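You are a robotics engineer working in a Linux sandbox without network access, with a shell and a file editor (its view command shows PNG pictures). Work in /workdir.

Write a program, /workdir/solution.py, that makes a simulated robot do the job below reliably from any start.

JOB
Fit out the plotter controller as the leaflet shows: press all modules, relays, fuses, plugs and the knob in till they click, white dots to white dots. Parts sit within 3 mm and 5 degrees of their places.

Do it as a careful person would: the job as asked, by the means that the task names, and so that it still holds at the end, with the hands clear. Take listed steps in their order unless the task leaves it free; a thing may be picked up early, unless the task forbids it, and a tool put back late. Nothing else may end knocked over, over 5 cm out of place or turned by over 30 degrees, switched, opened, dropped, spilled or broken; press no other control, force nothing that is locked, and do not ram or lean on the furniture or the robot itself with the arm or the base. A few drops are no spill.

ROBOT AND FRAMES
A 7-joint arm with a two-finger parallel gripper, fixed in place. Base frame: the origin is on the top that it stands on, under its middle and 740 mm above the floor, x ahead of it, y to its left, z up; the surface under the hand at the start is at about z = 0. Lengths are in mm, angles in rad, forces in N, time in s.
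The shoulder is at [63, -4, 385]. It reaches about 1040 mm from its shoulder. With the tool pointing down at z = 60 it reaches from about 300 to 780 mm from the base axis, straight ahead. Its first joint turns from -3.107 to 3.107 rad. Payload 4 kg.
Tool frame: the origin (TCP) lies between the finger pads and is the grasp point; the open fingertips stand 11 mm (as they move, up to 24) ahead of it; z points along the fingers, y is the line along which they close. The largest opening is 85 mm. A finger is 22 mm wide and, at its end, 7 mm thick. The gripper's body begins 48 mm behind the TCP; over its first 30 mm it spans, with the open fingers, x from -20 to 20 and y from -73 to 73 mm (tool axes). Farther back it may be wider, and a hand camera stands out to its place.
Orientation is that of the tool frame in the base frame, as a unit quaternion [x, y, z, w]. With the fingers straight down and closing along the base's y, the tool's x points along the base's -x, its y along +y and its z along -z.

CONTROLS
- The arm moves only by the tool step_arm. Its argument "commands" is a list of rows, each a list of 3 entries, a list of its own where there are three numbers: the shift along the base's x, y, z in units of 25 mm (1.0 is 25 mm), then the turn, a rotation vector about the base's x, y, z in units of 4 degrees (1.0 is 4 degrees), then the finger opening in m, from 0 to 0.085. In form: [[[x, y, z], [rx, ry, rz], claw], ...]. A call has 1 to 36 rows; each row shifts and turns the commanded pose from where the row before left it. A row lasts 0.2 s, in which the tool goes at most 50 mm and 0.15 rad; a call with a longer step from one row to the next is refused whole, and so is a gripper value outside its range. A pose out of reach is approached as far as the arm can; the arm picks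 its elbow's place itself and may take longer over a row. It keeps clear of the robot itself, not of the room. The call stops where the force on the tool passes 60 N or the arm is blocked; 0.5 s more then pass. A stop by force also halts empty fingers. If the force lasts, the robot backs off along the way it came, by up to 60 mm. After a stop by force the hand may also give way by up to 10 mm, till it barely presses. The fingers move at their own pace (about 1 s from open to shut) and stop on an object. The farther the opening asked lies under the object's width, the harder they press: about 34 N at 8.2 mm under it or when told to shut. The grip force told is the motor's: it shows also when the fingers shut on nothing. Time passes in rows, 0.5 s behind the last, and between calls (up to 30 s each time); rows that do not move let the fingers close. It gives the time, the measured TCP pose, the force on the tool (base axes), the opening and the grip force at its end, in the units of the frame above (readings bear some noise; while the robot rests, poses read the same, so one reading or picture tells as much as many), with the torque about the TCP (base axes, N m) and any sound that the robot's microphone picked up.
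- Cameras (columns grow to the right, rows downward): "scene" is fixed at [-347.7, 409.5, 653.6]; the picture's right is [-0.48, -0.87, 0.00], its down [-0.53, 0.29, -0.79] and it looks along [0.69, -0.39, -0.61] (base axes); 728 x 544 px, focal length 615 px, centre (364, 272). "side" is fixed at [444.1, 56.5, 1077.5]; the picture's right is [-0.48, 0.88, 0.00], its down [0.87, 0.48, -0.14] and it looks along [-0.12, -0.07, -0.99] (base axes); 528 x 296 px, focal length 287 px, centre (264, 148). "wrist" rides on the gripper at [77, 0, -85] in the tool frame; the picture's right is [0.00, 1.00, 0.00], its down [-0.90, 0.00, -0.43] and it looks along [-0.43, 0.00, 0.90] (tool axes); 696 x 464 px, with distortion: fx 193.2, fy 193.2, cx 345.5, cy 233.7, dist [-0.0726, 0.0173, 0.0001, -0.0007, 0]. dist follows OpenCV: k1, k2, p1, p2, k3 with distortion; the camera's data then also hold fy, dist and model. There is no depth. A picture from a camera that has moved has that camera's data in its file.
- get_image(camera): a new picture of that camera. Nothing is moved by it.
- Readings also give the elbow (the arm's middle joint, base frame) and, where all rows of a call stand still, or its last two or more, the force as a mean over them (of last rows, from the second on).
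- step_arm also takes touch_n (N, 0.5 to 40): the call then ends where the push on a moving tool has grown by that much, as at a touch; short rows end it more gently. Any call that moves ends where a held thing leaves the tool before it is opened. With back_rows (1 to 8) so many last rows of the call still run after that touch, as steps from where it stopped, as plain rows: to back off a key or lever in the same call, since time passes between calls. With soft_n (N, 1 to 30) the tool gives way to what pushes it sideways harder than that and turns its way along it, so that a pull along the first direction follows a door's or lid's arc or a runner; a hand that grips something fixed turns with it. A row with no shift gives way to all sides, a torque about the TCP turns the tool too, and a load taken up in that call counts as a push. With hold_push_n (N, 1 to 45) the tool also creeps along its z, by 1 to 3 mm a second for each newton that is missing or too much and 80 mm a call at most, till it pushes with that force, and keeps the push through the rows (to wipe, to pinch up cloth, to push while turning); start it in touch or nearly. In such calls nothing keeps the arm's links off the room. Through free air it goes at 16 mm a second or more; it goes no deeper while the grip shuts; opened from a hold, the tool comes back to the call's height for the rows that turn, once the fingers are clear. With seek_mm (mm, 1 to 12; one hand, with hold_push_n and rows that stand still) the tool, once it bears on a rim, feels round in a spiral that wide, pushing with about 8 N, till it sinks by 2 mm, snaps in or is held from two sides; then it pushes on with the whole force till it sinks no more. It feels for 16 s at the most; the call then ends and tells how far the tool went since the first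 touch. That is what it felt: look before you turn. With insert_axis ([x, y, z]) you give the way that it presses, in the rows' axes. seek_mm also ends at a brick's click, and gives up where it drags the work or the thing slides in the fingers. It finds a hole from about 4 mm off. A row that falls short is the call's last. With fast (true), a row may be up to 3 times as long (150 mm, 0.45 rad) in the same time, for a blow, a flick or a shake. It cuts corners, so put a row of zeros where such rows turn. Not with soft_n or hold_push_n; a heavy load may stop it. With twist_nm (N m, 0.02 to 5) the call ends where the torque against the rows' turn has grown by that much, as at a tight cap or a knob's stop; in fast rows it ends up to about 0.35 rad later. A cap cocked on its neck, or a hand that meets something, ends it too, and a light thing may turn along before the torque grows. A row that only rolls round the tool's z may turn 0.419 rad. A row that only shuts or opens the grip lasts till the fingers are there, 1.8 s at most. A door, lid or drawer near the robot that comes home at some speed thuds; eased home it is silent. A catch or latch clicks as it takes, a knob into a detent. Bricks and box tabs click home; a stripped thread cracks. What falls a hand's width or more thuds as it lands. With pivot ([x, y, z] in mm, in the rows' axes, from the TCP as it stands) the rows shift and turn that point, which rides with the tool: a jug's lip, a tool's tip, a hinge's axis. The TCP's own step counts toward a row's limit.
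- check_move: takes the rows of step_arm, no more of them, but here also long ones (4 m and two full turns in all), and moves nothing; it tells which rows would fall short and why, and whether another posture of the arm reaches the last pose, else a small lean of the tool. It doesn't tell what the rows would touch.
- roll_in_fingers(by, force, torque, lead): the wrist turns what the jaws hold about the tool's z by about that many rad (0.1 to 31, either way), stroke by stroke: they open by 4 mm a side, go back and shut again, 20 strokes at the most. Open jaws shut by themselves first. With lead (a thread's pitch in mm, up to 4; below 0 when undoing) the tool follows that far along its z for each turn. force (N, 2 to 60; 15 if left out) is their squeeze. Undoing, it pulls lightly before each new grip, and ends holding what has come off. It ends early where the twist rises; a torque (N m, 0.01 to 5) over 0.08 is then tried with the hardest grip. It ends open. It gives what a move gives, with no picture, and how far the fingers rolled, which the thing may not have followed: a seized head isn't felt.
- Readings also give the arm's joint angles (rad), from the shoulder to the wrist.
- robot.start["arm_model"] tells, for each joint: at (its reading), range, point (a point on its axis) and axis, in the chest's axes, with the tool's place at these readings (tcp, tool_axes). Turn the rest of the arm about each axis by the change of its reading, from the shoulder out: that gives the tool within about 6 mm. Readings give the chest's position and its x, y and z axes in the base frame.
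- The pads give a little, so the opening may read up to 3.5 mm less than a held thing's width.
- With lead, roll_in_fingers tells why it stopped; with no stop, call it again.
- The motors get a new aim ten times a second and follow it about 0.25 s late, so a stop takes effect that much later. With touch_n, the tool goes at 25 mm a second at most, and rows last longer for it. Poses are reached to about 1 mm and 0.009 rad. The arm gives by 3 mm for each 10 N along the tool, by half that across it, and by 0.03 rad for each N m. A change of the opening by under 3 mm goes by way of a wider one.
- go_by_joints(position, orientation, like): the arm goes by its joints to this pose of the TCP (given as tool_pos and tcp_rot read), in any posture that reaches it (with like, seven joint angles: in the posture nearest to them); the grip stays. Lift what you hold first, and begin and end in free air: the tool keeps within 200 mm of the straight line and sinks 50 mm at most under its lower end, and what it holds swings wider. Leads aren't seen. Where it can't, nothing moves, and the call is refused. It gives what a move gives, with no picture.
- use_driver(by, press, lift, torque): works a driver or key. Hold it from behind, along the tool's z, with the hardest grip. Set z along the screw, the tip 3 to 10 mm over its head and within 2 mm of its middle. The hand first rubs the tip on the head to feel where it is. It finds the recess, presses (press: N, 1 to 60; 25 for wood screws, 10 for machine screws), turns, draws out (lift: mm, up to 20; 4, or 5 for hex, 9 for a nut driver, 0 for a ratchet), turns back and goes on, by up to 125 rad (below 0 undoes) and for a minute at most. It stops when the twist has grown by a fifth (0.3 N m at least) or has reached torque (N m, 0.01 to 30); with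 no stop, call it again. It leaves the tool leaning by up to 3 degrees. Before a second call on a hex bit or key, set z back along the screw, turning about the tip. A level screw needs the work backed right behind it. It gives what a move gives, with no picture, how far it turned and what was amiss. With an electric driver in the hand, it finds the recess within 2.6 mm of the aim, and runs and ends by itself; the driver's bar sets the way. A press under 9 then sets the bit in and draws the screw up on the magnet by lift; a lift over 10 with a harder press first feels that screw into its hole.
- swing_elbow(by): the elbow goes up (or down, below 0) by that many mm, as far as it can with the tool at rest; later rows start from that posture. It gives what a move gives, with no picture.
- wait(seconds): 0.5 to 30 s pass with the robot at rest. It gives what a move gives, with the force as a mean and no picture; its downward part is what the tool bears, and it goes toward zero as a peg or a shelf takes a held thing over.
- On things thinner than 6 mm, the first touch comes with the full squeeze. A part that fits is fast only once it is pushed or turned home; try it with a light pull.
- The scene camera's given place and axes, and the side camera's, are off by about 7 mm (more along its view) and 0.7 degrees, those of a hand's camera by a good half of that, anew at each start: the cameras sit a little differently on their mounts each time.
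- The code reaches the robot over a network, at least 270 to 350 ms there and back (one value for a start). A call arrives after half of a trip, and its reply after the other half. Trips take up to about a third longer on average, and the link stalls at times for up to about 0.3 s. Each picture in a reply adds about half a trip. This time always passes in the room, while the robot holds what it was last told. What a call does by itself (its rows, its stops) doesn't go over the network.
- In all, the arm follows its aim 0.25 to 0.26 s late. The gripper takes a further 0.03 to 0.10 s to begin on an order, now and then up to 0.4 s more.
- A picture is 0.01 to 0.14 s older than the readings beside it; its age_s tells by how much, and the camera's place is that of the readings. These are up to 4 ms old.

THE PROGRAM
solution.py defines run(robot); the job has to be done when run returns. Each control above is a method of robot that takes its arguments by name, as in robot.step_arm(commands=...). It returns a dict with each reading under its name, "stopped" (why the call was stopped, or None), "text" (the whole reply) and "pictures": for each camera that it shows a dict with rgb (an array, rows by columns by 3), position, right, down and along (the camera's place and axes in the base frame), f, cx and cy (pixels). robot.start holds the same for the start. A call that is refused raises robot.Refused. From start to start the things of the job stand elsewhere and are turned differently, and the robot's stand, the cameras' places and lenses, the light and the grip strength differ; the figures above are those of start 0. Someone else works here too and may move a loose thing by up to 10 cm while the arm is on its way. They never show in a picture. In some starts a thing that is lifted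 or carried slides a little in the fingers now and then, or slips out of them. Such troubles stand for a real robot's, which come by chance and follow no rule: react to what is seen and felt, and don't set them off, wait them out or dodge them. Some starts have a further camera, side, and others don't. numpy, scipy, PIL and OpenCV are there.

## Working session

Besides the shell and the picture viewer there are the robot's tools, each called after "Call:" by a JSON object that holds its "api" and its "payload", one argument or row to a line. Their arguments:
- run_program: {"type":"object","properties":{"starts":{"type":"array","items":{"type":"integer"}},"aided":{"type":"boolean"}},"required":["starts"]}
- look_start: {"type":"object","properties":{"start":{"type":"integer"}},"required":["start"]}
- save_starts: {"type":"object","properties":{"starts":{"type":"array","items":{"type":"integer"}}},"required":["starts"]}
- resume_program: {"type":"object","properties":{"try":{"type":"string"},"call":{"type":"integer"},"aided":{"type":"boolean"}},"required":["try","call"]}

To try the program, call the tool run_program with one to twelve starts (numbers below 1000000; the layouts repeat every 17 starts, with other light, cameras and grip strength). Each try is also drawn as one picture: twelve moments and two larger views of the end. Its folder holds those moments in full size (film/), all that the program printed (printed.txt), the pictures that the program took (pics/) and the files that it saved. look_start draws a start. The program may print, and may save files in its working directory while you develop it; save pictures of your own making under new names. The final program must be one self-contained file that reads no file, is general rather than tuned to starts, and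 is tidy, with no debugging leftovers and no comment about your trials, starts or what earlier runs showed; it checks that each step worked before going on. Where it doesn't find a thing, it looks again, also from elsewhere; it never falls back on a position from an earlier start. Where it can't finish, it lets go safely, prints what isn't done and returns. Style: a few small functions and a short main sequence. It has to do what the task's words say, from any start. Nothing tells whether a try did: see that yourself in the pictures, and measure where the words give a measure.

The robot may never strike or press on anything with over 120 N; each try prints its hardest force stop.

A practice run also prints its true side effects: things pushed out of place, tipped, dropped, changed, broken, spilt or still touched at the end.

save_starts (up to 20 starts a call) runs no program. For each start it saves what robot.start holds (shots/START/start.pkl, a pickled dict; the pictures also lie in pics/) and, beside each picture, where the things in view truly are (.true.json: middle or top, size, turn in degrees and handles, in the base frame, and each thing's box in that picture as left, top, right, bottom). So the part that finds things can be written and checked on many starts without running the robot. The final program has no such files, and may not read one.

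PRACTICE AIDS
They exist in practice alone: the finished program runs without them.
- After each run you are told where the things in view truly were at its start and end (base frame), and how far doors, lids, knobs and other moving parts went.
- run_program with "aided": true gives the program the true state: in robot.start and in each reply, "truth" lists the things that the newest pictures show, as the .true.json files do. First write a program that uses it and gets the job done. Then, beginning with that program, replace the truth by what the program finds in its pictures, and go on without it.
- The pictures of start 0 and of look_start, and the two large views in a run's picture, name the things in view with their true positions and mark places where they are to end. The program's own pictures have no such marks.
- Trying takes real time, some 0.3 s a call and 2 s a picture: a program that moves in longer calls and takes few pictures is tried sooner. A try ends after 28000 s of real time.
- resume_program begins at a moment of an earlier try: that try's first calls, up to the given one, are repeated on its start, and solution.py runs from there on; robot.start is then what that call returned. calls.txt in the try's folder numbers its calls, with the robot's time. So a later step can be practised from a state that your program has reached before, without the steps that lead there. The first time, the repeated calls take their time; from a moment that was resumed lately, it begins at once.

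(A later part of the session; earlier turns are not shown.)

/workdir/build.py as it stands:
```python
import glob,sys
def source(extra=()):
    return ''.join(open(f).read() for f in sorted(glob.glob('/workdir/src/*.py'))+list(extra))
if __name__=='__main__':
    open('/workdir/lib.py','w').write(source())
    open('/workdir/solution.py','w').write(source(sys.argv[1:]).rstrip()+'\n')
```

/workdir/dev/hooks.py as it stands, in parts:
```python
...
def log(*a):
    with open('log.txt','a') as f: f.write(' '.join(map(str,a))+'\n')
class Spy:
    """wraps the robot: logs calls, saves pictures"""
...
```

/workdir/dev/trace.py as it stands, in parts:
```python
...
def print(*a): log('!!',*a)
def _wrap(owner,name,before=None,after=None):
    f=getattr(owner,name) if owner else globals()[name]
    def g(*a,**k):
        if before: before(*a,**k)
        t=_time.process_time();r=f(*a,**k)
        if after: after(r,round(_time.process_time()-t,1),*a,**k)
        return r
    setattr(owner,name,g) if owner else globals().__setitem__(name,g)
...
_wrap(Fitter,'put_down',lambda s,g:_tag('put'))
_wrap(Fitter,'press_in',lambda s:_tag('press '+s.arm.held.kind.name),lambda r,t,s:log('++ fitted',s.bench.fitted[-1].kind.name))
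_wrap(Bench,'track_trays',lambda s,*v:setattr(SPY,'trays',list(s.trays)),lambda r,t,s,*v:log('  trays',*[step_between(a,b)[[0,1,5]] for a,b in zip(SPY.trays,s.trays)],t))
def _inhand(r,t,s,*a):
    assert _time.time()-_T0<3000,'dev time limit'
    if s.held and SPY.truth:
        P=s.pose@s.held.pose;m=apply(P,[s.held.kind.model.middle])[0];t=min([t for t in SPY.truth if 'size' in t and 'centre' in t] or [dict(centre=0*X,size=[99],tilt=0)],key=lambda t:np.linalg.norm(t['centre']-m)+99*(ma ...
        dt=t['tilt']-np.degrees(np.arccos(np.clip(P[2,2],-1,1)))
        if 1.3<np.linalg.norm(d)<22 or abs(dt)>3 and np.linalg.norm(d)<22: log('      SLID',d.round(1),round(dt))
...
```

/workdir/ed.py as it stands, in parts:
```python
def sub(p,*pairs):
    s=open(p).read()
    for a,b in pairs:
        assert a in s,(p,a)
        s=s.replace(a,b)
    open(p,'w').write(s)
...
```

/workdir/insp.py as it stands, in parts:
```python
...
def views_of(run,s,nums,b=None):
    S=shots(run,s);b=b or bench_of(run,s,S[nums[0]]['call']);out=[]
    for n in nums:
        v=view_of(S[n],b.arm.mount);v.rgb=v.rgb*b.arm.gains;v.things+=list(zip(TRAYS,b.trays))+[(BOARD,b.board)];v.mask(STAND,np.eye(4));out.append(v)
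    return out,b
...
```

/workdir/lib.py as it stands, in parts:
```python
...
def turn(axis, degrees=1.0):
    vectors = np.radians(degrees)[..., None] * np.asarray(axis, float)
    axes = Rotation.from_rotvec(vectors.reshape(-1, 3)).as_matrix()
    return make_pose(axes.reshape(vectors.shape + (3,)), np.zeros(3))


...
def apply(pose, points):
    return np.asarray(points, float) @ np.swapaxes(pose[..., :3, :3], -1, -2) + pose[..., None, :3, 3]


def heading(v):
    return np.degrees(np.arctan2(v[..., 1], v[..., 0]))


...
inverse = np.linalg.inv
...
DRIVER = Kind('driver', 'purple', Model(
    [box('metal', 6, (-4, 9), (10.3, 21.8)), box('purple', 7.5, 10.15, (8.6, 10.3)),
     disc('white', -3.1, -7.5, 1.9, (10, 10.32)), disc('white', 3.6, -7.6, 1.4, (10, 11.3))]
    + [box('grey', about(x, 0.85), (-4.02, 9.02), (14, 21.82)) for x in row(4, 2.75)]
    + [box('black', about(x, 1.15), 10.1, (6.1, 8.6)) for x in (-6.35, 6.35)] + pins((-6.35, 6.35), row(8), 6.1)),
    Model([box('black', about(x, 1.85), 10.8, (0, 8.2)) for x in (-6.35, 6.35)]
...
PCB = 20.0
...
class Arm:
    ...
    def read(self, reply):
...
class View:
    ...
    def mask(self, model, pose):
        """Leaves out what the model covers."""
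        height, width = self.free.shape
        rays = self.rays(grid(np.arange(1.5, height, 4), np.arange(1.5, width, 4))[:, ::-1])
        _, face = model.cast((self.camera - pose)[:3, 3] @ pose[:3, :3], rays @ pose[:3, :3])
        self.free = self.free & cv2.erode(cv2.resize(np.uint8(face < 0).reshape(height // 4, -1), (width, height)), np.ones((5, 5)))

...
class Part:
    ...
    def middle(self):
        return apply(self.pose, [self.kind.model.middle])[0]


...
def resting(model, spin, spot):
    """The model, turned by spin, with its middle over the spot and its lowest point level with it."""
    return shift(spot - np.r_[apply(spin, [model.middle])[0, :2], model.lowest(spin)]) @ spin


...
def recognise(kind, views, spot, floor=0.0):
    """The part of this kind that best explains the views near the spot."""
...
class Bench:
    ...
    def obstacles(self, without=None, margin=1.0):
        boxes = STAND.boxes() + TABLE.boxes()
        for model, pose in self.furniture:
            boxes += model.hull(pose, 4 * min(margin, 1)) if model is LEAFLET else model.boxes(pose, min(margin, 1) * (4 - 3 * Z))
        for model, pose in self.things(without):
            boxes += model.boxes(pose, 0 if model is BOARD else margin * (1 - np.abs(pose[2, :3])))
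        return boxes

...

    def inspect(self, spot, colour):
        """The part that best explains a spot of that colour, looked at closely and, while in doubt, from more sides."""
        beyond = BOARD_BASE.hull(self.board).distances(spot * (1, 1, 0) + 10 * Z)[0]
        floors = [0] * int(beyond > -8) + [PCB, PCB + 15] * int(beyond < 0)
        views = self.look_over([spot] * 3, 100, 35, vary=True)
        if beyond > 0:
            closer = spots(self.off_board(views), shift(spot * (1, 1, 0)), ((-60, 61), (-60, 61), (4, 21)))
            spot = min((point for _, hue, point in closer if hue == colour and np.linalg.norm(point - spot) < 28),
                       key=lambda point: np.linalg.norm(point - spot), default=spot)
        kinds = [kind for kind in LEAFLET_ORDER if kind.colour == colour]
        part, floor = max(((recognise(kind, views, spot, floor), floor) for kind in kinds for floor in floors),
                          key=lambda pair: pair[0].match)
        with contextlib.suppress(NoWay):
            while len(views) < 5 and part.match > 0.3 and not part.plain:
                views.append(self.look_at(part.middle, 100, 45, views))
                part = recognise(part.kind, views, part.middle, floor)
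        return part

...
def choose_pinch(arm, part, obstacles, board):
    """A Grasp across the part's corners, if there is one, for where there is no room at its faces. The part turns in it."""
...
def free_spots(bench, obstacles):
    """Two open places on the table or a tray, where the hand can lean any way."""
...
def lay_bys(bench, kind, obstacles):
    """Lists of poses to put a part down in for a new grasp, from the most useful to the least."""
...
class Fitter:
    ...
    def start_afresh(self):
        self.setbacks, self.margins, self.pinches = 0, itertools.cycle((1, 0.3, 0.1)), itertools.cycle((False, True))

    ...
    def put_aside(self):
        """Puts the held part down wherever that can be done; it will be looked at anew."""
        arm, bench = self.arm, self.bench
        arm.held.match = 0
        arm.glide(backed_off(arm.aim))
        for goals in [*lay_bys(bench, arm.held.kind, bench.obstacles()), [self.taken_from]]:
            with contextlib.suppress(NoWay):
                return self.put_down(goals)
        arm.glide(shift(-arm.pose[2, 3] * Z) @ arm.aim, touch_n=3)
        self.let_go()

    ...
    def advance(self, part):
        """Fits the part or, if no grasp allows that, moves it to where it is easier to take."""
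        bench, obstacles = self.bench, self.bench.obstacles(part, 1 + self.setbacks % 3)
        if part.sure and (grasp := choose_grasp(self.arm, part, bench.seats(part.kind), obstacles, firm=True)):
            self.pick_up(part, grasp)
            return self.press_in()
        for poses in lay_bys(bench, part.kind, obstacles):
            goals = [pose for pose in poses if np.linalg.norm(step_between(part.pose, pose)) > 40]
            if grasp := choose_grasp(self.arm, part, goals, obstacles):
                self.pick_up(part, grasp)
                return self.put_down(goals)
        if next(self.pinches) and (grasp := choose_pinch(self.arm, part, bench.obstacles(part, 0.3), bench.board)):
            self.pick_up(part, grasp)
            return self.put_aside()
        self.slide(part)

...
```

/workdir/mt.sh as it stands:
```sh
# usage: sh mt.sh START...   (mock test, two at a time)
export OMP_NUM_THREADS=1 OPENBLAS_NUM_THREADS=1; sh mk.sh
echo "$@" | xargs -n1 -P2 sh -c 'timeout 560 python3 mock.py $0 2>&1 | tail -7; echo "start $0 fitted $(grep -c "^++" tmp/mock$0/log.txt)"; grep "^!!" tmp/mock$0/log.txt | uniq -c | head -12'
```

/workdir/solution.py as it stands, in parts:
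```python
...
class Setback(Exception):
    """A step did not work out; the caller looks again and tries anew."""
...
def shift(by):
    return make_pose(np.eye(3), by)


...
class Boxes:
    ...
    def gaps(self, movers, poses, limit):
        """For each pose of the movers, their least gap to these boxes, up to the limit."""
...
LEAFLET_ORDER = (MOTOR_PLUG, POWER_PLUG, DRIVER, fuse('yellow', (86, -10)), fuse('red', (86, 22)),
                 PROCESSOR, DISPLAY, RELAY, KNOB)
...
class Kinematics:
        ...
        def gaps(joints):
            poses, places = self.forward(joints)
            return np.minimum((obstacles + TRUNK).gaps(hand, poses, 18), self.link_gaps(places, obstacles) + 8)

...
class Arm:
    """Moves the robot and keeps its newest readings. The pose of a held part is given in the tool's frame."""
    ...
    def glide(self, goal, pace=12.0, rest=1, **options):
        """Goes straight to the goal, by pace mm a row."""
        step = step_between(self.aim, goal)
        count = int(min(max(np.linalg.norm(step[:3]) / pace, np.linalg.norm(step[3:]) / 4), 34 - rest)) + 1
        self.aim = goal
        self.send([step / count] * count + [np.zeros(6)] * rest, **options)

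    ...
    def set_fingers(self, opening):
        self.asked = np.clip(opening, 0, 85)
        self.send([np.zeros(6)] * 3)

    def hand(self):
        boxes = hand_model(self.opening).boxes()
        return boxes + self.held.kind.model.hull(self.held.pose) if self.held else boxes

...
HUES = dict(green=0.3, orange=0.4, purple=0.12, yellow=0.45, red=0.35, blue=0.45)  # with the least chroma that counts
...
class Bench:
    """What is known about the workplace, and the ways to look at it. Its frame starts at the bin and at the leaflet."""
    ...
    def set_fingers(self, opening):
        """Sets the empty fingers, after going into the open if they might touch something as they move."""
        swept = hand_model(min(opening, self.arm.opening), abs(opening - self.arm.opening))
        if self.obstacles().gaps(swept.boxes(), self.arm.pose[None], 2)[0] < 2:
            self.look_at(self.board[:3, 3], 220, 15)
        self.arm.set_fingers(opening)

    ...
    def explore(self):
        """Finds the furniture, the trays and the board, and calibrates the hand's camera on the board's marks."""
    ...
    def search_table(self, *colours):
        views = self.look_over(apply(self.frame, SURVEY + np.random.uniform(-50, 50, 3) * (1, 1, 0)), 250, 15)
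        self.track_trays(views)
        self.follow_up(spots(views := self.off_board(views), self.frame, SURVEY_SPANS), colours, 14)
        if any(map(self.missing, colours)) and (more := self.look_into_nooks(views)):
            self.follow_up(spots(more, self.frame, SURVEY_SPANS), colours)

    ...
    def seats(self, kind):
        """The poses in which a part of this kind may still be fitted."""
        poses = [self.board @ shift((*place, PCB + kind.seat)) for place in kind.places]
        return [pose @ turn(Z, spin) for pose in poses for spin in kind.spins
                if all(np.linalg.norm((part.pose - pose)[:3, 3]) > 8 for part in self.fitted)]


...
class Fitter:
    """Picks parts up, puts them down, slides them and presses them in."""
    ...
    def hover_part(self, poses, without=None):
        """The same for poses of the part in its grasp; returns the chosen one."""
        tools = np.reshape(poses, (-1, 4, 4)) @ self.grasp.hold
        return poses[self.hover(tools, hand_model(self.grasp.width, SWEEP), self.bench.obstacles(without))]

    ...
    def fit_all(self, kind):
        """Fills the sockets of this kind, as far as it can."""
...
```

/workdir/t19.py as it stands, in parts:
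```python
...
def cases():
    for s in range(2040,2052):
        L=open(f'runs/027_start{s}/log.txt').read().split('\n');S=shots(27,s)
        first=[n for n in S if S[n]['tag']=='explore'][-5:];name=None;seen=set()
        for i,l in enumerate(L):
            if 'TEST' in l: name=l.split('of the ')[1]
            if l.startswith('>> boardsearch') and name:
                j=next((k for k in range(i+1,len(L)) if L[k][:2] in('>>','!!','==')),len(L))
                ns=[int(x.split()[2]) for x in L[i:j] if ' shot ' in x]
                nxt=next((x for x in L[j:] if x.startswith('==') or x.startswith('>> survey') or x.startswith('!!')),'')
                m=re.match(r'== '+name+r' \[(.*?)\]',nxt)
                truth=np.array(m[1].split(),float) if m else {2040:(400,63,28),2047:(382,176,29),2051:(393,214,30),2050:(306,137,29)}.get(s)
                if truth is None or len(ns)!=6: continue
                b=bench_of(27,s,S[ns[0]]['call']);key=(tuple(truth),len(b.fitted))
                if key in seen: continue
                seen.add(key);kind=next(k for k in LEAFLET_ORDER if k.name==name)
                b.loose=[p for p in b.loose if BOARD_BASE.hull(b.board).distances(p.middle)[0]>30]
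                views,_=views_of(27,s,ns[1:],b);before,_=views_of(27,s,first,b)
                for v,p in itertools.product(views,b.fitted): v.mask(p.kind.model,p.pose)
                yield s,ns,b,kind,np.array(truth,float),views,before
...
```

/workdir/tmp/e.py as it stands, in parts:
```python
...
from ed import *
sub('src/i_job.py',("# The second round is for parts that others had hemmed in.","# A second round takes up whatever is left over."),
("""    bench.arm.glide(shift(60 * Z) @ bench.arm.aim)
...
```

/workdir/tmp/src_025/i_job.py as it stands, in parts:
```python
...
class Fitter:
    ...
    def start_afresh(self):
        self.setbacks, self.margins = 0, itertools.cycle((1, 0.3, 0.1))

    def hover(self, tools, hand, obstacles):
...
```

```bash
cd /workdir && export OMP_NUM_THREADS=1 OPENBLAS_NUM_THREADS=1 && python3 - <<'E'
from ed import *
sub('src/g_bench.py',
("    def inspect(self, spot, colour):",'''    def recognise_loose(self, kind, views, spot, floor):
        """Recognises a part without mistaking a fitted one of its colour for it."""
        for view, part in itertools.product(views, self.fitted):
            if part.kind.colour == kind.colour:
                view.mask(part.kind.model, part.pose)
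        return recognise(kind, views, spot, floor)

    def inspect(self, spot, colour):'''),
("max(((recognise(kind, views","max(((self.recognise_loose(kind, views"),
("part = recognise(part.kind, views","part = self.recognise_loose(part.kind, views"))
sub('src/i_job.py',
("self.setbacks, self.margins, self.pinches = 0, itertools.cycle((1, 0.3, 0.1)), itertools.cycle((False, True))",
 """self.setbacks, self.margins = 0, itertools.cycle((1, 0.3, 0.1))
        self.pinch_levels = itertools.cycle((PCB + 5, np.inf, 0))  # Pinching takes turns with sliding, which suits low parts."""),
("        if next(self.pinches) and (grasp := choose_pinch(self.arm, part, bench.obstacles(part, 0.3), bench.board)):\n",
 "        pinch = part.middle[2] > next(self.pinch_levels)\n        if pinch and (grasp := choose_pinch(self.arm, part, bench.obstacles(part, 0.3), bench.board)):\n"),
("""        for goals in [*lay_bys(bench, arm.held.kind, bench.obstacles()), [self.taken_from]]:
""","""        as_taken = [resting(arm.held.kind.model, spin, spot) for spot in free_spots(bench, bench.obstacles())
                    for spin in turn(Z, range(0, 360, 30)) @ self.taken_from]
        for goals in [as_taken, *lay_bys(bench, arm.held.kind, bench.obstacles()), [self.taken_from]]:
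"""))
import build
open('lib.py','w').write(build.source())
E
cat > t21.py <<'E'
from insp import *
import re
def desc(p,b): return f"{apply(inverse(b.board),[p.middle])[0].round()} y{heading(p.pose[:3,0]):.0f} {p.pose[2,:3].round(1)} m{p.match:.2f} L{p.lead:.0f}"
C=[(2040,(100,124,145),(404,65,28)),(2040,(100,124,145),(400,63,28))]
for s in range(2040,2052):
    T=open(f'runs/027_start{s}/log.txt').read();T=T[T.index('TEST'):]
    for m in re.finditer(r'>> inspect purple \[(.*?)\]\n((?:    .*\n)+)',T):
        spot=np.array(m[1].split(),float)
        if spot[2]>21: C.append((s,[int(n) for n in re.findall(r'shot (\d+)',m[2])],spot))
for s,ns,spot in C[int(sys.argv[1])::2]:
    V,b=views_of(27,s,ns);spot=np.array(spot,float)
    for v in V: v.things+=[(p.kind.model,p.pose) for p in b.fitted]
    a=max((recognise(DRIVER,V,spot,f) for f in (PCB,PCB+15)),key=lambda p:p.match)
    p=max((b.recognise_loose(DRIVER,V,spot,f) for f in (PCB,PCB+15)),key=lambda p:p.match)
    print(s,desc(a,b),'=>',desc(p,b),flush=True)
E
(timeout 400 python3 t21.py 0 > tmp/t21a.txt 2>&1 & timeout 400 python3 t21.py 1 > tmp/t21b.txt 2>&1; wait); sort tmp/t21[ab].txt | tr -s ' '
```

```text
2040 [38. -8. 27.] y-31 [ 1. -0. -0.1] m0.51 L16 => [38. -8. 27.] y-31 [ 1. -0. -0.1] m0.49 L15
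2040 [47. 10. 33.] y-47 [0. 0. 1.] m0.67 L28 => [38. -8. 27.] y-31 [ 1. 0. -0.1] m0.48 L15
2041 [94. 3. 27.] y36 [ 1. -0. -0.1] m0.55 L16 => [94. 3. 27.] y36 [ 1. 0. -0.1] m0.56 L16
2043 [69. 35. 27.] y16 [ 1. -0. -0.1] m0.47 L8 => [69. 35. 27.] y17 [ 1. -0. -0.1] m0.43 L24
2043 [71. 34. 27.] y16 [ 1. -0. -0.1] m0.48 L23 => [71. 34. 27.] y17 [ 1. -0. -0.1] m0.47 L24
2043 [72. 34. 27.] y17 [ 1. -0. -0.1] m0.54 L20 => [72. 34. 27.] y17 [ 1. -0. -0.1] m0.50 L20
2044 [ -9. -12. 31.] y98 [-0. -0. 1.] m0.64 L19 => [ -9. -12. 31.] y98 [-0. 0. 1.] m0.65 L19
2045 [10. -4. 31.] y-136 [0. 0. 1.] m0.62 L17 => [10. -4. 31.] y-136 [-0. -0. 1.] m0.63 L18
2047 [ 9. -26. 27.] y67 [ 1. -0. -0.1] m0.56 L11 => [ 9. -26. 27.] y67 [ 1. -0. -0.1] m0.51 L11
2049 [ 1. -16. 31.] y-102 [0. 0. 1.] m0.57 L20 => [ 1. -16. 31.] y-102 [0. 0. 1.] m0.62 L21
2050 [ 4. 18. 42.] y-138 [-1. 0. -0.1] m0.19 L2 => [ 7. 12. 31.] y-140 [-0. 0. 1.] m0.23 L2
2050 [-27. 31. 31.] y44 [-0. 0. -1.] m0.58 L4 => [-27. 31. 31.] y44 [-0. 0. -1.] m0.54 L4
2050 [-4. 32. 29.] y47 [ 0. 0.9 -0.5] m0.37 L3 => [-4. 33. 29.] y61 [-0. 0.9 -0.5] m0.72 L11
2050 [-91. 28. 29.] y59 [-0. 0.9 -0.5] m0.44 L11 => [-91. 28. 29.] y59 [ 0. 0.9 -0.5] m0.46 L12
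2050 [-91. 29. 29.] y68 [ 0. 0.9 -0.5] m0.43 L11 => [-91. 29. 29.] y68 [-0. 0.9 -0.5] m0.43 L12
2051 [85. 37. 27.] y-9 [-1. -0. -0.1] m0.53 L10 => [85. 37. 27.] y-8 [-1. -0. -0.1] m0.54 L9
```

```bash
cd /workdir && export OMP_NUM_THREADS=1 OPENBLAS_NUM_THREADS=1 && cat > dev/drop2.py <<'E'

_press=Fitter.press_in
_dropped=[]
def _drop_first(s):
    n=len(s.bench.fitted)
    if n>=3 and _dropped.count(n)<(1 if n==3 else 2):
        _dropped.append(n)
        arm,part=s.arm,s.arm.held
        s.hover_part(s.bench.seats(part.kind))
        spot=apply(s.bench.board,[(np.random.uniform(-60,85),np.random.uniform(-15,30),0)])[0]
        here=apply(arm.pose@part.pose,[part.kind.model.middle])[0]
        by=(spot-here)*(1,1,0);by=by*min(1,50/np.linalg.norm(by))
        if s.bench.obstacles().gaps(arm.hand(),shift([by/2,by])@arm.aim,12).min()>=10: arm.glide(shift(by)@arm.aim,touch_n=6)
        arm.held=None;arm.set_fingers(arm.opening+10)
        raise Setback(f'TEST: let go of the {part.kind.name}')
    return _press(s)
Fitter.press_in=_drop_first
_wrap(None,'choose_pinch',None,lambda r,t,a,p,o,B:log('!! pinch',p.kind.name,apply(inverse(B),[p.middle])[0].round(),r and round(r.width)))
def run(robot):
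    try:
        bench=Bench(Arm(Spy(robot)));bench.explore();bench.search_table(*HUES,'black');f=Fitter(bench)
        for kind in LEAFLET_ORDER[2:5]: f.fit_all(kind)
    except Exception: log('CRASH',_tb.format_exc())
    raise RuntimeError('end of partial test')
E
time sh mt.sh 2 15 | tail -12; python3 build.py dev/hooks.py dev/trace.py dev/drop2.py; sed -i 's/_T0<3000/_T0<2100/' solution.py; python3 -c "import solution"
```

```text
15 robot time 1138 cpu 206 
start 15 fitted 16
      1 !! 16 parts clicked home.
MOCK: out of reach [-1.95 -4.81  0.37 -0.44  0.18 -0.  ]
MOCK: out of reach [-2.66 -6.58  0.21 -0.6   0.24 -0.  ]
2 robot time 1062 cpu 237 
start 2 fitted 16
      1 !! 16 parts clicked home.
real	3m57.483s
user	6m50.249s
sys	0m26.714s
```

Call:
{"api": "run_program", "payload": {
  "starts": [2047,2050,2051,2052,2053,2055]
}}

```text
start 2047: the program crashed; ended at 2580 s after 1031 calls; force stops 0; side effects: none; picture: runs/028_start2047/film.png
truly, at the start (base frame, mm): controller main board middle [370.0, 200.0, 21.0], turned -94.0 degrees; purple driver module middle [228.0, 575.0, 20.0], turned 148.0 degrees; purple driver module middle [333.0, 534.0, 20.0], turned 6.0 degrees; purple driver module middle [178.0, 303.0, 11.0], turned -42.0 degrees; purple driver module middle [155.0, 215.0, 11.0], turned 102.0 degrees; green motor plug middle [572.0, -85.0, 11.0], turned -148.0 degrees; green motor plug middle [524.0, -203.0, 11.0], turned -71.0 degrees; green motor plug middle [346.0, -139.0, 20.0], turned -25.0 degrees; green motor plug middle [261.0, -57.0, 20.0], turned 145.0 degrees; orange power plug middle [423.0, -51.0, 20.0], turned -150.0 degrees; red blade fuse middle [230.0, -129.0, 12.0], turned 73.0 degrees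; yellow blade fuse middle [358.0, -230.0, 3.0], turned 26.0 degrees; blue relay middle [270.0, -251.0, 11.0], turned -150.0 degrees; blue relay middle [345.0, -91.0, 20.0], turned 157.0 degrees; red processor module middle [169.0, 359.0, 14.0], turned -167.0 degrees; grey display module middle [418.0, 509.0, 17.0], turned -27.0 degrees
truly, at the end (base frame, mm): controller main board middle [370.0, 200.0, 21.0], turned -94.0 degrees; purple driver module middle [377.0, 154.0, 33.0], turned -94.0 degrees; purple driver module middle [382.0, 238.0, 33.0], turned -94.0 degrees; purple driver module middle [385.0, 279.0, 33.0], turned -94.0 degrees; purple driver module middle [380.0, 195.0, 33.0], turned -94.0 degrees; green motor plug middle [572.0, -85.0, 11.0], turned -148.0 degrees; green motor plug middle [524.0, -203.0, 11.0], turned -71.0 degrees; green motor plug middle [346.0, -139.0, 20.0], turned -25.0 degrees; green motor plug middle [261.0, -57.0, 20.0], turned 145.0 degrees; orange power plug middle [423.0, -51.0, 20.0], turned -150.0 degrees; red blade fuse middle [409.0, 284.0, 23.0], turned -74.0 degrees; yellow blade fuse middle [29.0, 482.0, 9.0], turned -60.0 degrees; blue relay middle [270.0, -251.0, 11.0], turned -150.0 degrees; blue relay middle [345.0, -91.0, 20.0], turned 157.0 degrees; red processor module middle [169.0, 359.0, 14.0], turned -167.0 degrees; grey display module middle [418.0, 509.0, 17.0], turned -27.0 degrees
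Traceback (most recent call last):
  File "solution.py", line 1788, in run
    raise RuntimeError('end of partial test')
RuntimeError: end of partial test

start 2050: the program crashed; ended at 2648 s after 1102 calls; force stops 0; side effects: none; picture: runs/028_start2050/film.png
truly, at the start (base frame, mm): controller main board middle [357.0, 81.0, 21.0], turned 135.0 degrees; purple driver module middle [165.0, 123.0, 20.0], turned -144.0 degrees; purple driver module middle [53.0, 269.0, 20.0], turned -162.0 degrees; purple driver module middle [269.0, 421.0, 11.0], turned 55.0 degrees; purple driver module middle [432.0, 167.0, 11.0], turned -36.0 degrees; green motor plug middle [309.0, -72.0, 11.0], turned 140.0 degrees; green motor plug middle [557.0, -98.0, 20.0], turned -128.0 degrees; green motor plug middle [515.0, 116.0, 11.0], turned -72.0 degrees; green motor plug middle [485.0, -236.0, 20.0], turned 45.0 degrees; orange power plug middle [689.0, 40.0, 11.0], turned 12.0 degrees; red blade fuse middle [563.0, -2.0, 12.0], turned -90.0 degrees; yellow blade fuse middle [638.0, -179.0, 12.0], turned -137.0 degrees; blue relay middle [333.0, -102.0, 11.0], turned 97.0 degrees; blue relay middle [817.0, -90.0, 11.0], turned -98.0 degrees; red processor module middle [121.0, 253.0, 18.0], turned -76.0 degrees; grey display module middle [285.0, 465.0, 8.0], turned -37.0 degrees
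truly, at the end (base frame, mm): controller main board middle [357.0, 81.0, 21.0], turned 135.0 degrees; purple driver module middle [318.0, 107.0, 33.0], turned 135.0 degrees; purple driver module middle [377.0, 47.0, 33.0], turned 135.0 degrees; purple driver module middle [347.0, 77.0, 33.0], turned 135.0 degrees; purple driver module middle [406.0, 17.0, 33.0], turned 135.0 degrees; green motor plug middle [309.0, -72.0, 11.0], turned 140.0 degrees; green motor plug middle [557.0, -98.0, 20.0], turned -128.0 degrees; green motor plug middle [515.0, 116.0, 11.0], turned -72.0 degrees; green motor plug middle [485.0, -236.0, 20.0], turned 45.0 degrees; orange power plug middle [689.0, 40.0, 11.0], turned 12.0 degrees; red blade fuse middle [281.0, 127.0, 32.0], turned -45.0 degrees; yellow blade fuse middle [427.0, -306.0, 3.0], turned -91.0 degrees; blue relay middle [333.0, -102.0, 11.0], turned 97.0 degrees; blue relay middle [817.0, -90.0, 11.0], turned -98.0 degrees; red processor module middle [121.0, 253.0, 18.0], turned -76.0 degrees; grey display module middle [285.0, 465.0, 8.0], turned -37.0 degrees
Traceback (most recent call last):
  File "solution.py", line 1788, in run
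    raise RuntimeError('end of partial test')
RuntimeError: end of partial test

start 2051: the program crashed; ended at 2780 s after 1181 calls; force stops 0; side effects: none; picture: runs/028_start2051/film.png
truly, at the start (base frame, mm): controller main board middle [330.0, 211.0, 21.0], turned 6.0 degrees; purple driver module middle [403.0, 517.0, 20.0], turned 77.0 degrees; purple driver module middle [298.0, 462.0, 20.0], turned 130.0 degrees; purple driver module middle [476.0, 354.0, 11.0], turned 159.0 degrees; purple driver module middle [237.0, 494.0, 20.0], turned -108.0 degrees; green motor plug middle [354.0, -204.0, 6.0], turned -94.0 degrees; green motor plug middle [246.0, -171.0, 20.0], turned -111.0 degrees; green motor plug middle [171.0, -4.0, 11.0], turned 83.0 degrees; green motor plug middle [271.0, -107.0, 20.0], turned -164.0 degrees; orange power plug middle [331.0, -88.0, 20.0], turned 165.0 degrees; red blade fuse middle [412.0, -195.0, 3.0], turned 168.0 degrees; yellow blade fuse middle [207.0, -237.0, 3.0], turned -177.0 degrees; blue relay middle [137.0, 261.0, 11.0], turned 3.0 degrees; blue relay middle [283.0, -192.0, 10.0], turned -9.0 degrees; red processor module middle [20.0, 442.0, 9.0], turned 119.0 degrees; grey display module middle [334.0, 402.0, 17.0], turned 151.0 degrees
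truly, at the end (base frame, mm): controller main board middle [330.0, 211.0, 21.0], turned 6.0 degrees; purple driver module middle [333.0, 221.0, 33.0], turned 6.0 degrees; purple driver module middle [374.0, 225.0, 33.0], turned 6.0 degrees; purple driver module middle [249.0, 213.0, 33.0], turned 6.0 degrees; purple driver module middle [291.0, 217.0, 33.0], turned 6.0 degrees; green motor plug middle [354.0, -204.0, 6.0], turned -94.0 degrees; green motor plug middle [246.0, -171.0, 20.0], turned -111.0 degrees; green motor plug middle [171.0, -4.0, 11.0], turned 83.0 degrees; green motor plug middle [271.0, -107.0, 20.0], turned -164.0 degrees; orange power plug middle [331.0, -88.0, 20.0], turned 165.0 degrees; red blade fuse middle [389.0, 253.0, 23.0], turned -164.0 degrees; blue relay middle [137.0, 261.0, 11.0], turned 3.0 degrees; blue relay middle [283.0, -192.0, 10.0], turned -9.0 degrees; red processor module middle [20.0, 442.0, 9.0], turned 119.0 degrees; grey display module middle [334.0, 402.0, 17.0], turned 151.0 degrees; black menu knob middle [464.0, 464.0, 8.0], turned -139.0 degrees
Traceback (most recent call last):
  File "solution.py", line 1788, in run
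    raise RuntimeError('end of partial test')
RuntimeError: end of partial test

start 2052: the program crashed; ended at 2826 s after 1188 calls; force stops 0; side effects: plotter fuse is still touched; picture: runs/028_start2052/film.png
truly, at the start (base frame, mm): controller main board middle [458.0, -228.0, 21.0], turned -101.0 degrees; purple driver module middle [852.0, -233.0, 8.0], turned -98.0 degrees; purple driver module middle [769.0, -292.0, 20.0], turned 83.0 degrees; purple driver module middle [609.0, -368.0, 20.0], turned 174.0 degrees; purple driver module middle [568.0, -393.0, 11.0], turned -88.0 degrees; green motor plug middle [327.0, -291.0, 11.0], turned 15.0 degrees; green motor plug middle [62.0, -259.0, 11.0], turned -57.0 degrees; green motor plug middle [101.0, -217.0, 20.0], turned -106.0 degrees; green motor plug middle [197.0, -410.0, 11.0], turned 3.0 degrees; orange power plug middle [383.0, -396.0, 11.0], turned -103.0 degrees; red blade fuse middle [321.0, -236.0, 3.0], turned 175.0 degrees; yellow blade fuse middle [176.0, -480.0, 3.0], turned 128.0 degrees; blue relay middle [273.0, -410.0, 10.0], turned 163.0 degrees; blue relay middle [247.0, -389.0, 11.0], turned -87.0 degrees; red processor module middle [734.0, -480.0, 9.0], turned -174.0 degrees; grey display module middle [718.0, -171.0, 17.0], turned 124.0 degrees
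truly, at the end (base frame, mm): controller main board middle [458.0, -228.0, 21.0], turned -101.0 degrees; purple driver module middle [468.0, -234.0, 33.0], turned -101.0 degrees; purple driver module middle [475.0, -193.0, 33.0], turned -101.0 degrees; purple driver module middle [483.0, -152.0, 33.0], turned -101.0 degrees; purple driver module middle [460.0, -276.0, 33.0], turned -101.0 degrees; green motor plug middle [197.0, -410.0, 11.0], turned 3.0 degrees; red blade fuse middle [631.0, -164.0, 57.0], turned -60.0 degrees; yellow blade fuse middle [678.0, 10.0, 3.0], turned 90.0 degrees; red processor module middle [734.0, -480.0, 9.0], turned -174.0 degrees; grey display module middle [718.0, -171.0, 17.0], turned 124.0 degrees; black menu knob middle [734.0, -44.0, 8.0], turned -32.0 degrees; plotter controller parts board middle [710.0, -255.0, 6.0], turned 180.0 degrees; orange t-shirt middle [992.0, -253.0, 48.0], its own corners (two of the hem, then the upper outer ends) [[1001.0, -347.0, 8.0], [973.0, -243.0, 6.0], [1121.0, -334.0, 16.0], [933.0, -322.0, 5.0]], the middle of its top edge [1025.0, -143.0, 9.0], 12% lying open; plotter controller leaflet middle [444.0, -525.0, 133.0], turned 179.0 degrees; white laundry basket middle [1015.0, -355.0, 43.0], turned 180.0 degrees
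Traceback (most recent call last):
  File "solution.py", line 1788, in run
    raise RuntimeError('end of partial test')
RuntimeError: end of partial test

start 2053: the program crashed; ended at 2877 s after 1141 calls; force stops 0; side effects: plotter fuse is still touched; picture: runs/028_start2053/film.png
truly, at the start (base frame, mm): controller main board middle [348.0, 458.0, 21.0], turned -89.0 degrees; purple driver module middle [91.0, 600.0, 11.0], turned -137.0 degrees; purple driver module middle [546.0, 758.0, 11.0], turned 133.0 degrees; purple driver module middle [170.0, 780.0, 11.0], turned -83.0 degrees; purple driver module middle [348.0, 625.0, 20.0], turned -152.0 degrees; green motor plug middle [360.0, 44.0, 11.0], turned 117.0 degrees; green motor plug middle [511.0, 142.0, 11.0], turned 15.0 degrees; green motor plug middle [218.0, 316.0, 11.0], turned -27.0 degrees; green motor plug middle [219.0, 192.0, 20.0], turned 75.0 degrees; orange power plug middle [540.0, 221.0, 11.0], turned 150.0 degrees; red blade fuse middle [338.0, 281.0, 12.0], turned 18.0 degrees; yellow blade fuse middle [249.0, 246.0, 13.0], turned 76.0 degrees; blue relay middle [230.0, 536.0, 11.0], turned -20.0 degrees; blue relay middle [169.0, 524.0, 11.0], turned 90.0 degrees; red processor module middle [229.0, 623.0, 18.0], turned 62.0 degrees; grey display module middle [296.0, 637.0, 17.0], turned 26.0 degrees
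truly, at the end (base frame, mm): controller main board middle [348.0, 458.0, 21.0], turned -89.0 degrees; purple driver module middle [358.0, 454.0, 33.0], turned -89.0 degrees; purple driver module middle [359.0, 412.0, 33.0], turned -89.0 degrees; purple driver module middle [358.0, 538.0, 33.0], turned -89.0 degrees; purple driver module middle [358.0, 496.0, 33.0], turned -89.0 degrees; green motor plug middle [305.0, 1.0, 6.0], turned 118.0 degrees; green motor plug middle [511.0, 142.0, 11.0], turned 15.0 degrees; green motor plug middle [218.0, 316.0, 11.0], turned -27.0 degrees; green motor plug middle [219.0, 192.0, 20.0], turned 75.0 degrees; orange power plug middle [540.0, 221.0, 11.0], turned 150.0 degrees; red blade fuse middle [364.0, 412.0, 55.0], turned 90.0 degrees; yellow blade fuse middle [213.0, 386.0, 3.0], turned 120.0 degrees; blue relay middle [209.0, 551.0, 8.0], turned -63.0 degrees; blue relay middle [169.0, 524.0, 11.0], turned 90.0 degrees; red processor module middle [228.0, 623.0, 18.0], turned 62.0 degrees; grey display module middle [295.0, 637.0, 17.0], turned 26.0 degrees
Traceback (most recent call last):
  File "solution.py", line 1788, in run
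    raise RuntimeError('end of partial test')
RuntimeError: end of partial test

start 2055: the program crashed; ended at 2478 s after 918 calls; force stops 0; side effects: none; picture: runs/028_start2055/film.png
truly, at the start (base frame, mm): controller main board middle [370.0, -71.0, 21.0], turned -136.0 degrees; purple driver module middle [256.0, 37.0, 11.0], turned -9.0 degrees; purple driver module middle [472.0, 196.0, 20.0], turned 14.0 degrees; purple driver module middle [576.0, 182.0, 20.0], turned -72.0 degrees; purple driver module middle [614.0, -23.0, 11.0], turned -17.0 degrees; green motor plug middle [152.0, -190.0, 20.0], turned -155.0 degrees; green motor plug middle [55.0, -328.0, 6.0], turned 72.0 degrees; green motor plug middle [262.0, -205.0, 20.0], turned -163.0 degrees; green motor plug middle [79.0, -382.0, 6.0], turned -45.0 degrees; orange power plug middle [180.0, -495.0, 11.0], turned -48.0 degrees; red blade fuse middle [124.0, -157.0, 12.0], turned 2.0 degrees; yellow blade fuse middle [197.0, -236.0, 12.0], turned -21.0 degrees; blue relay middle [108.0, -244.0, 20.0], turned 86.0 degrees; blue relay middle [304.0, -390.0, 11.0], turned -59.0 degrees; red processor module middle [678.0, 113.0, 18.0], turned -83.0 degrees; grey display module middle [433.0, 141.0, 17.0], turned -50.0 degrees
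truly, at the end (base frame, mm): controller main board middle [370.0, -71.0, 21.0], turned -136.0 degrees; purple driver module middle [434.0, -22.0, 33.0], turned -136.0 degrees; purple driver module middle [374.0, -81.0, 33.0], turned -136.0 degrees; purple driver module middle [404.0, -51.0, 33.0], turned -136.0 degrees; purple driver module middle [344.0, -110.0, 33.0], turned -136.0 degrees; green motor plug middle [152.0, -190.0, 20.0], turned -155.0 degrees; green motor plug middle [55.0, -328.0, 6.0], turned 72.0 degrees; green motor plug middle [262.0, -205.0, 20.0], turned -163.0 degrees; green motor plug middle [79.0, -382.0, 6.0], turned -45.0 degrees; orange power plug middle [180.0, -495.0, 11.0], turned -48.0 degrees; red blade fuse middle [124.0, -157.0, 12.0], turned 2.0 degrees; yellow blade fuse middle [345.0, -56.0, 23.0], turned -77.0 degrees; blue relay middle [108.0, -244.0, 20.0], turned 86.0 degrees; blue relay middle [304.0, -390.0, 11.0], turned -59.0 degrees; red processor module middle [678.0, 113.0, 18.0], turned -83.0 degrees; grey display module middle [433.0, 141.0, 17.0], turned -50.0 degrees
Traceback (most recent call last):
  File "solution.py", line 1788, in run
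    raise RuntimeError('end of partial test')
RuntimeError: end of partial test
```

```bash
cd /workdir && cp tmp/final_026.py solution.py && for d in runs/028_*; do echo "== ${d#runs/028_} $(tail -2 $d/log.txt | grep -a Error)"; awk '/TEST/{on=1} on' $d/log.txt | grep -E '^(!!|\+\+|== |>> (drag|survey|boardsearch|put))' | sed -E 's/^== .* up (\[[^]]*\]).*/\1/; s/!! TEST: let go of the/DROP/; s/^>> //; s/^!! //; s/boardsearch/B/; s/survey/SURVEY/; s/\+\+ fitted/OK/' | tr -s ' ' | tr '\n' '|' | sed 's/DROP/\n  DROP/g'; echo; done
```

```text
== start2047 AssertionError: dev time limit

  DROP driver|[ 0.99 -0. -0.14]|put|the driver slipped out of the fingers|[ 0.99 0. -0.14]|OK driver|[0. 1. 0.]|put|[0. 1. 0.]|
  DROP yellow fuse|B|[-1. 0. 0.]|pinch yellow fuse [21. 10. 29.] 5|put|[-1. -0. 0.]|put|[ 0. 0. -1.]|put|[ 0. 0. -1.]|put|[ 0. 0. -1.]|put|[ 0. 0. -1.]|put|[ 0. 0. -1.]|put|[ 0. 0. -1.]|put|[ 0. 0. -1.]|put|[ 0. 0. -1.]|put|[ 0. 0. -1.]|put|[ 0. 0. -1.]|put|[ 0. 0. -1.]|put|[ 0. 0. -1.]|put|[ 0. 0. -1.]|put|[ 0. 0. -1.]|put|[ 0. 0. -1.]|put|[ 0. 0. -1.]|put|[ 0. 0. -1.]|put|[ 0. 0. -1.]|put|[0. 1. 0.]|put|[0. 1. 0.]|
  DROP red fuse|B|[0. 1. 0.]|drag|B|[ 0.01 -1. 0.04]|drag|B|
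== start2050 

  DROP driver|B|[-0. 0.88 -0.47]|put|[ 0. 0. -1.]|put|[ 0. -0.99 -0.1 ]|put|[0. 0. 1.]|OK driver|[0. 1. 0.]|put|[0. 1. 0.]|
  DROP yellow fuse|B|[-0.68 0.73 0.01]|pinch yellow fuse [ 40. -39. 29.] 23|the fingers caught something else|B|[-1. 0. 0.]|drag|B|[0. 1. 0.]|pinch yellow fuse [ 38. -27. 22.] 24|the yellow fuse slipped out of the fingers|SURVEY|B|[0. 1. 0.]|drag|SURVEY|B|[0. 1. 0.]|drag|SURVEY|B|[0. 1. 0.]|put|[0. 1. 0.]|
  DROP yellow fuse|[-0. 1. 0.]|pinch yellow fuse [126. -6. 2.] 20|put|the yellow fuse slipped out of the fingers|[0. 1. 0.]|put|[0. 1. 0.]|put|[0. 1. 0.]|put|[0. 1. 0.]|put|[0. 1. 0.]|put|[0. 1. 0.]|put|[0. 1. 0.]|put|[0. 1. 0.]|put|[0. 1. 0.]|put|[0. 1. 0.]|put|[0. 1. 0.]|put|[0. 1. 0.]|put|[0. 1. 0.]|put|[0. 1. 0.]|OK red fuse|
== start2051 AssertionError: dev time limit

  DROP driver|B|[-0. 0. -1.]|put|[ 0. -0.99 -0.1 ]|put|[0. 0. 1.]|OK driver|[-0. 1. 0.]|put|[0. 1. 0.]|
  DROP yellow fuse|B|[ 0.04 1. -0. ]|drag|B|[0. 1. 0.]|drag|B|[ 0.02 1. -0.02]|the fingers missed the yellow fuse|B|[-0.01 -1. 0.02]|pinch yellow fuse [ 33. -19. 23.] 22|put|[0. 1. 0.]|put|[0. 1. 0.]|put|[0. 1. 0.]|put|[0. 1. 0.]|put|[0. 1. 0.]|put|[0. 1. 0.]|put|[0. 1. 0.]|put|[0. 1. 0.]|put|[0. 1. 0.]|put|[0. 1. 0.]|put|[0. 1. 0.]|put|[0. 1. 0.]|put|[0. 1. 0.]|put|[0. 1. 0.]|put|[0. 1. 0.]|put|[0. 1. 0.]|put|[0. 1. 0.]|put|[0. 1. 0.]|
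  DROP red fuse|B|[-0. 1. 0.]|drag|B|[0. 1. 0.]|drag|B|[-0.01 1. 0.02]|pinch red fuse [65. 21. 23.] 22|the fingers caught something else|B|[0.01 1. 0.01]|drag|B|[-0. 1. 0.01]|drag|
== start2052 AssertionError: dev time limit

  DROP driver|[ 0. -0.99 -0.1 ]|put|[0. 0. 1.]|OK driver|[0. 1. 0.]|put|the yellow fuse slipped out of the fingers|B|[-0. 1. 0.]|drag|B|[0. 1. 0.]|drag|B|[0. 1. 0.]|put|[0. 1. 0.]|put|[0. 1. 0.]|put|[0. 1. 0.]|put|[0. 1. 0.]|put|[0. 1. 0.]|put|[0. 1. 0.]|put|[0. 1. 0.]|put|[0. 1. 0.]|put|[0. 1. 0.]|put|[0. 1. 0.]|put|[0. 1. 0.]|put|[0. 1. 0.]|put|[0. 1. 0.]|put|[0. 1. 0.]|put|[0. 1. 0.]|put|[0. 1. 0.]|put|[0. 1. 0.]|put|[0. 1. 0.]|put|[-0. 1. 0.]|drag|[0. 1. 0.]|put|[0. 1. 0.]|
  DROP red fuse|B|[-0. 1. 0.]|drag|no way to get at the red fuse|[-0. 1. 0.]|pinch red fuse [26. 16. 22.] 19|the fingers missed the red fuse|SURVEY|B|[-0. 1. 0.]|drag|no way to get at the red fuse|[-0. 1. 0.]|drag|no way to get at the red fuse|[-0. 1. 0.]|pinch red fuse [26. 7. 22.] 19|put|[-0. 1. 0.]|put|[0. 1. 0.]|put|[0. 1. 0.]|put|[0. 1. 0.]|put|[0. 1. 0.]|put|[0. 1. 0.]|put|
== start2053 AssertionError: dev time limit

  DROP driver|[ 0. 0. -1.]|put|[-0. 0. -1.]|put|[ 0. -0.99 -0.1 ]|put|[0. 0. 1.]|OK driver|[ 0.02 0.99 -0.16]|put|[0. 1. 0.]|
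  DROP yellow fuse|B|[-0.01 1. -0. ]|drag|the fingertip missed the yellow fuse|B|[-0.01 1. -0. ]|drag|B|[-0.01 1. -0.01]|pinch yellow fuse [ 19. -19. 23.] 23|put|[-0. 1. 0.]|put|[0. 1. 0.]|put|[0. 1. 0.]|put|[0. 1. 0.]|put|[0. 1. 0.]|put|[0. 1. 0.]|put|[0. 1. 0.]|put|[0. 1. 0.]|put|[0. 1. 0.]|put|[0. 1. 0.]|put|[0. 1. 0.]|put|[0. 1. 0.]|put|[0. 1. 0.]|put|[0. 1. 0.]|put|[0. 1. 0.]|put|[0. 1. 0.]|put|[0. 1. 0.]|put|[-0. 1. 0.]|put|[0. 1. 0.]|
  DROP red fuse|B|[-1. 0. 0.]|pinch red fuse [ 1. 30. 29.] 15|put|[-1. 0. 0.]|put|[ 0. 0. -1.]|put|[0. 1. 0.]|put|
== start2055 AssertionError: dev time limit

  DROP driver|B|[0. 0. 1.]|OK driver|[0. 1. 0.]|put|[0. 1. 0.]|
  DROP yellow fuse|B|[-0. 1. 0.]|drag|B|[-0. 1. 0.]|put|[0. 1. 0.]|
  DROP yellow fuse|B|[-0. 1. 0.]|drag|B|[0. 1. 0.]|pinch yellow fuse [ 24. -18. 22.] 19|the fingers missed the yellow fuse|SURVEY|B|[-0.01 1. 0.02]|drag|SURVEY|B|[0. 1. 0.]|drag|SURVEY|B|[-0. 1. 0.]|pinch yellow fuse [ 12. -20. 22.] 25|the fingers missed the yellow fuse|B|[0.08 0.89 0.45]|drag|B|[-0. 1. 0.]|drag|B|[0. 1. 0.]|pinch yellow fuse [ 14. -20. 22.] 19|the fingers missed the yellow fuse|B|[-0. 1. 0.]|drag|B|[-0. 1. 0.]|drag|B|
```

```bash
cd /workdir && for s in 2052 2050 2051 2053 2047; do echo "== $s"; grep -E '^(== yellow|  grasp|!!|== red)' runs/028_start$s/log.txt | awk '/== red/{exit} {print}' | tr -s ' ' | tr '\n' '|' | sed 's/== /\n/g' | tail -6 | sed -E 's/array//g; s/ m [0-9.]+ lead [0-9.]+//' | cut -c1-250; echo; done
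```

```text
== 2052
yellow fuse [677.1 9.2 2.4] yaw -90.0 up [0. 1. 0.]| grasp True 2 None 0.1| grasp False 0 None 0.0| grasp False 24 ('18.8', ([-0., -1., 0.]), ([-0. , -0.7 , 12.65])) 0.1|
yellow fuse [ 629.7 -164.7 11.4] yaw -120.0 up [0. 1. 0.]| grasp True 2 None 0.2| grasp False 0 None 0.0| grasp False 24 ('18.8', ([-0., -1., 0.]), ([-0. , -0.7 , 12.65])) 0.1|
yellow fuse [678. 9.3 2.4] yaw -90.0 up [0. 1. 0.]| grasp True 2 None 0.1| grasp False 0 None 0.0| grasp False 24 ('18.8', ([-0., -1., 0.]), ([-0. , -0.7 , 12.65])) 0.1|
yellow fuse [ 629.7 -164.8 11.4] yaw -120.0 up [0. 1. 0.]| grasp True 2 None 0.2| grasp False 0 None 0.0| grasp False 24 ('18.8', ([-0., -1., 0.]), ([-0. , -0.7 , 12.65])) 0.1|
yellow fuse [677.7 9.4 2.4] yaw -90.0 up [0. 1. 0.]| grasp True 2 None 0.1| grasp False 0 None 0.0| grasp False 24 ('18.8', ([-0., -1., 0.]), ([-0. , -0.7 , 12.65])) 0.1|
yellow fuse [ 629.9 -164.4 11.4] yaw -120.0 up [0. 1. 0.]| grasp True 2 None 0.2| grasp False 0 None 0.0| grasp False 24 ('18.8', ([-0., -1., 0.]), ([-0. , -0.7 , 12.65])) 0.1|

== 2050
yellow fuse [ 426.7 -306.2 2.4] yaw 60.0 up [0. 1. 0.]| grasp True 2 None 0.0| grasp False 0 None 0.0| grasp False 21 ('18.8', ([-0., -1., -0.]), ([-0. , -0.7 , 12.65])) 0.1|
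yellow fuse [ 536.2 -205. 11.4] yaw 90.0 up [0. 1. 0.]| grasp True 2 None 0.0| grasp False 0 None 0.0| grasp False 21 ('18.8', ([-0., -1., -0.]), ([-0. , -0.7 , 12.65])) 0.1|
yellow fuse [ 426. -306.5 2.4] yaw 90.0 up [0. 1. 0.]| grasp True 2 None 0.0| grasp False 0 None 0.0| grasp False 21 ('18.8', ([-0., -1., -0.]), ([-0. , -0.7 , 12.65])) 0.1|
yellow fuse [ 537.3 -205.2 11.4] yaw 90.0 up [0. 1. 0.]| grasp True 2 None 0.0| grasp False 0 None 0.0| grasp False 21 ('18.8', ([-0., -1., -0.]), ([-0. , -0.7 , 12.65])) 0.1|
yellow fuse [ 426. -306.3 2.4] yaw 90.0 up [0. 1. 0.]| grasp True 2 None 0.0| grasp False 0 None 0.0| grasp False 21 ('18.8', ([-0., -1., -0.]), ([-0. , -0.7 , 12.65])) 0.1|
yellow fuse [ 537.1 -206.4 11.4] yaw 120.0 up [0. 1. 0.]| grasp True 2 None 0.0| grasp False 0 None 0.0| grasp False 21 ('18.8', ([-0., -1., -0.]), ([-0. , -0.7 , 12.65])) 0.1|

== 2051
yellow fuse [ 73.6 484.8 2.4] yaw 60.0 up [0. 1. 0.]| grasp True 2 None 0.1| grasp False 0 None 0.0| grasp False 21 ('18.8', ([-0., -1., -0.]), ([-0. , -0.7 , 12.65])) 0.1|
yellow fuse [214.3 380.5 11.4] yaw 30.0 up [0. 1. 0.]| grasp True 2 None 0.6| grasp False 0 None 0.0| grasp False 24 ('18.8', ([-0., -1., -0.]), ([-0. , -0.7 , 12.65])) 0.1|
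yellow fuse [215. 425.4 11.4] yaw 30.0 up [0. 1. 0.]| grasp True 2 None 0.3| grasp False 0 None 0.0| grasp False 21 ('18.8', ([-0., -1., -0.]), ([-0. , -0.7 , 12.65])) 0.1|
yellow fuse [ 73.2 484. 2.4] yaw 60.0 up [0. 1. 0.]| grasp True 2 None 0.1| grasp False 0 None 0.0| grasp False 21 ('18.8', ([-0., -1., -0.]), ([-0. , -0.7 , 12.65])) 0.1|
yellow fuse [214.7 380.5 11.4] yaw 30.0 up [0. 1. 0.]| grasp True 2 None 0.6| grasp False 0 None 0.0| grasp False 24 ('18.8', ([-0., -1., -0.]), ([-0. , -0.7 , 12.65])) 0.1|
yellow fuse [214.2 424.7 11.4] yaw 30.0 up [0. 1. 0.]| grasp True 2 None 0.3| grasp False 0 None 0.0| grasp False 21 ('18.8', ([-0., -1., -0.]), ([-0. , -0.7 , 12.65])) 0.1|

== 2053
yellow fuse [212.1 386.7 2.4] yaw 150.0 up [0. 1. 0.]| grasp True 2 None 0.0| grasp False 0 None 0.0| grasp False 21 ('18.8', ([-0., -1., -0.]), ([-0. , -0.7 , 12.65])) 0.1|
yellow fuse [ 94.1 478.3 2.4] yaw 150.0 up [0. 1. 0.]| grasp True 2 None 0.0| grasp False 0 None 0.0| grasp False 21 ('18.8', ([-0., -1., -0.]), ([-0. , -0.7 , 12.65])) 0.1|
yellow fuse [212. 385.4 2.4] yaw 150.0 up [0. 1. 0.]| grasp True 2 None 0.0| grasp False 0 None 0.0| grasp False 21 ('18.8', ([-0., -1., -0.]), ([-0. , -0.7 , 12.65])) 0.1|
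yellow fuse [ 94.5 478.5 2.4] yaw 150.0 up [0. 1. 0.]| grasp True 2 None 0.0| grasp False 0 None 0.0| grasp False 21 ('18.8', ([-0., -1., -0.]), ([-0. , -0.7 , 12.65])) 0.1|
yellow fuse [212.5 386.3 2.4] yaw 120.0 up [0. 1. 0.]| grasp True 2 None 1.2| grasp False 0 None 0.0| grasp False 21 ('18.8', ([-0., -1., -0.]), ([-0. , -0.7 , 12.65])) 0.1|
yellow fuse [ 93.8 478.7 2.4] yaw 120.0 up [0. 1. 0.]| grasp True 2 None 0.1| grasp False 0 None 0.0| grasp False 21 ('18.8', ([-0., -1., -0.]), ([-0. , -0.7 , 12.65])) 0.1|

== 2047
yellow fuse [ 28.9 482. 9.4] yaw 120.0 up [ 0. 0. -1.]| grasp True 2 None 0.0| grasp False 2 None 0.6| grasp False 24 None 1.2| grasp False 21 ('4.8', ([0., 0., 1.]), ([ 0. , 0. , 14.75])) 0.2|
yellow fuse [ 29. 480.4 9.4] yaw -60.0 up [ 0. 0. -1.]| grasp True 2 None 0.0| grasp False 2 None 0.6| grasp False 24 None 1.2| grasp False 21 ('4.8', ([0., 0., 1.]), ([ 0. , 0. , 14.75])) 0.1|
yellow fuse [ 29.5 480.3 9.4] yaw 120.0 up [ 0. 0. -1.]| grasp True 2 None 0.0| grasp False 2 None 0.6| grasp False 24 None 1.1| grasp False 21 ('4.8', ([0., 0., 1.]), ([ 0. , 0. , 14.75])) 0.1|
yellow fuse [ 28.9 481.1 9.4] yaw -60.0 up [ 0. 0. -1.]| grasp True 2 None 0.0| grasp False 2 None 0.6| grasp False 24 None 1.1| grasp False 21 ('4.8', ([0., 0., 1.]), ([ 0. , 0. , 14.75])) 0.1|
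yellow fuse [ 28.6 481.1 9.4] yaw 120.0 up [ 0. 0. -1.]| grasp True 2 None 0.0| grasp False 2 None 0.7| grasp False 24 None 1.3| grasp False 21 ('4.8', ([0., 0., 1.]), ([ 0. , 0. , 14.75])) 0.2|
yellow fuse [ 28.9 481.2 9.4] yaw -60.0 up [ 0. 0. -1.]| grasp True 2 None 0.0| grasp False 2 None 0.6| grasp False 24 None 1.2| grasp False 21 ('4.8', ([0., 0., 1.]), ([ 0. , 0. , 14.75])) 0.2|
```

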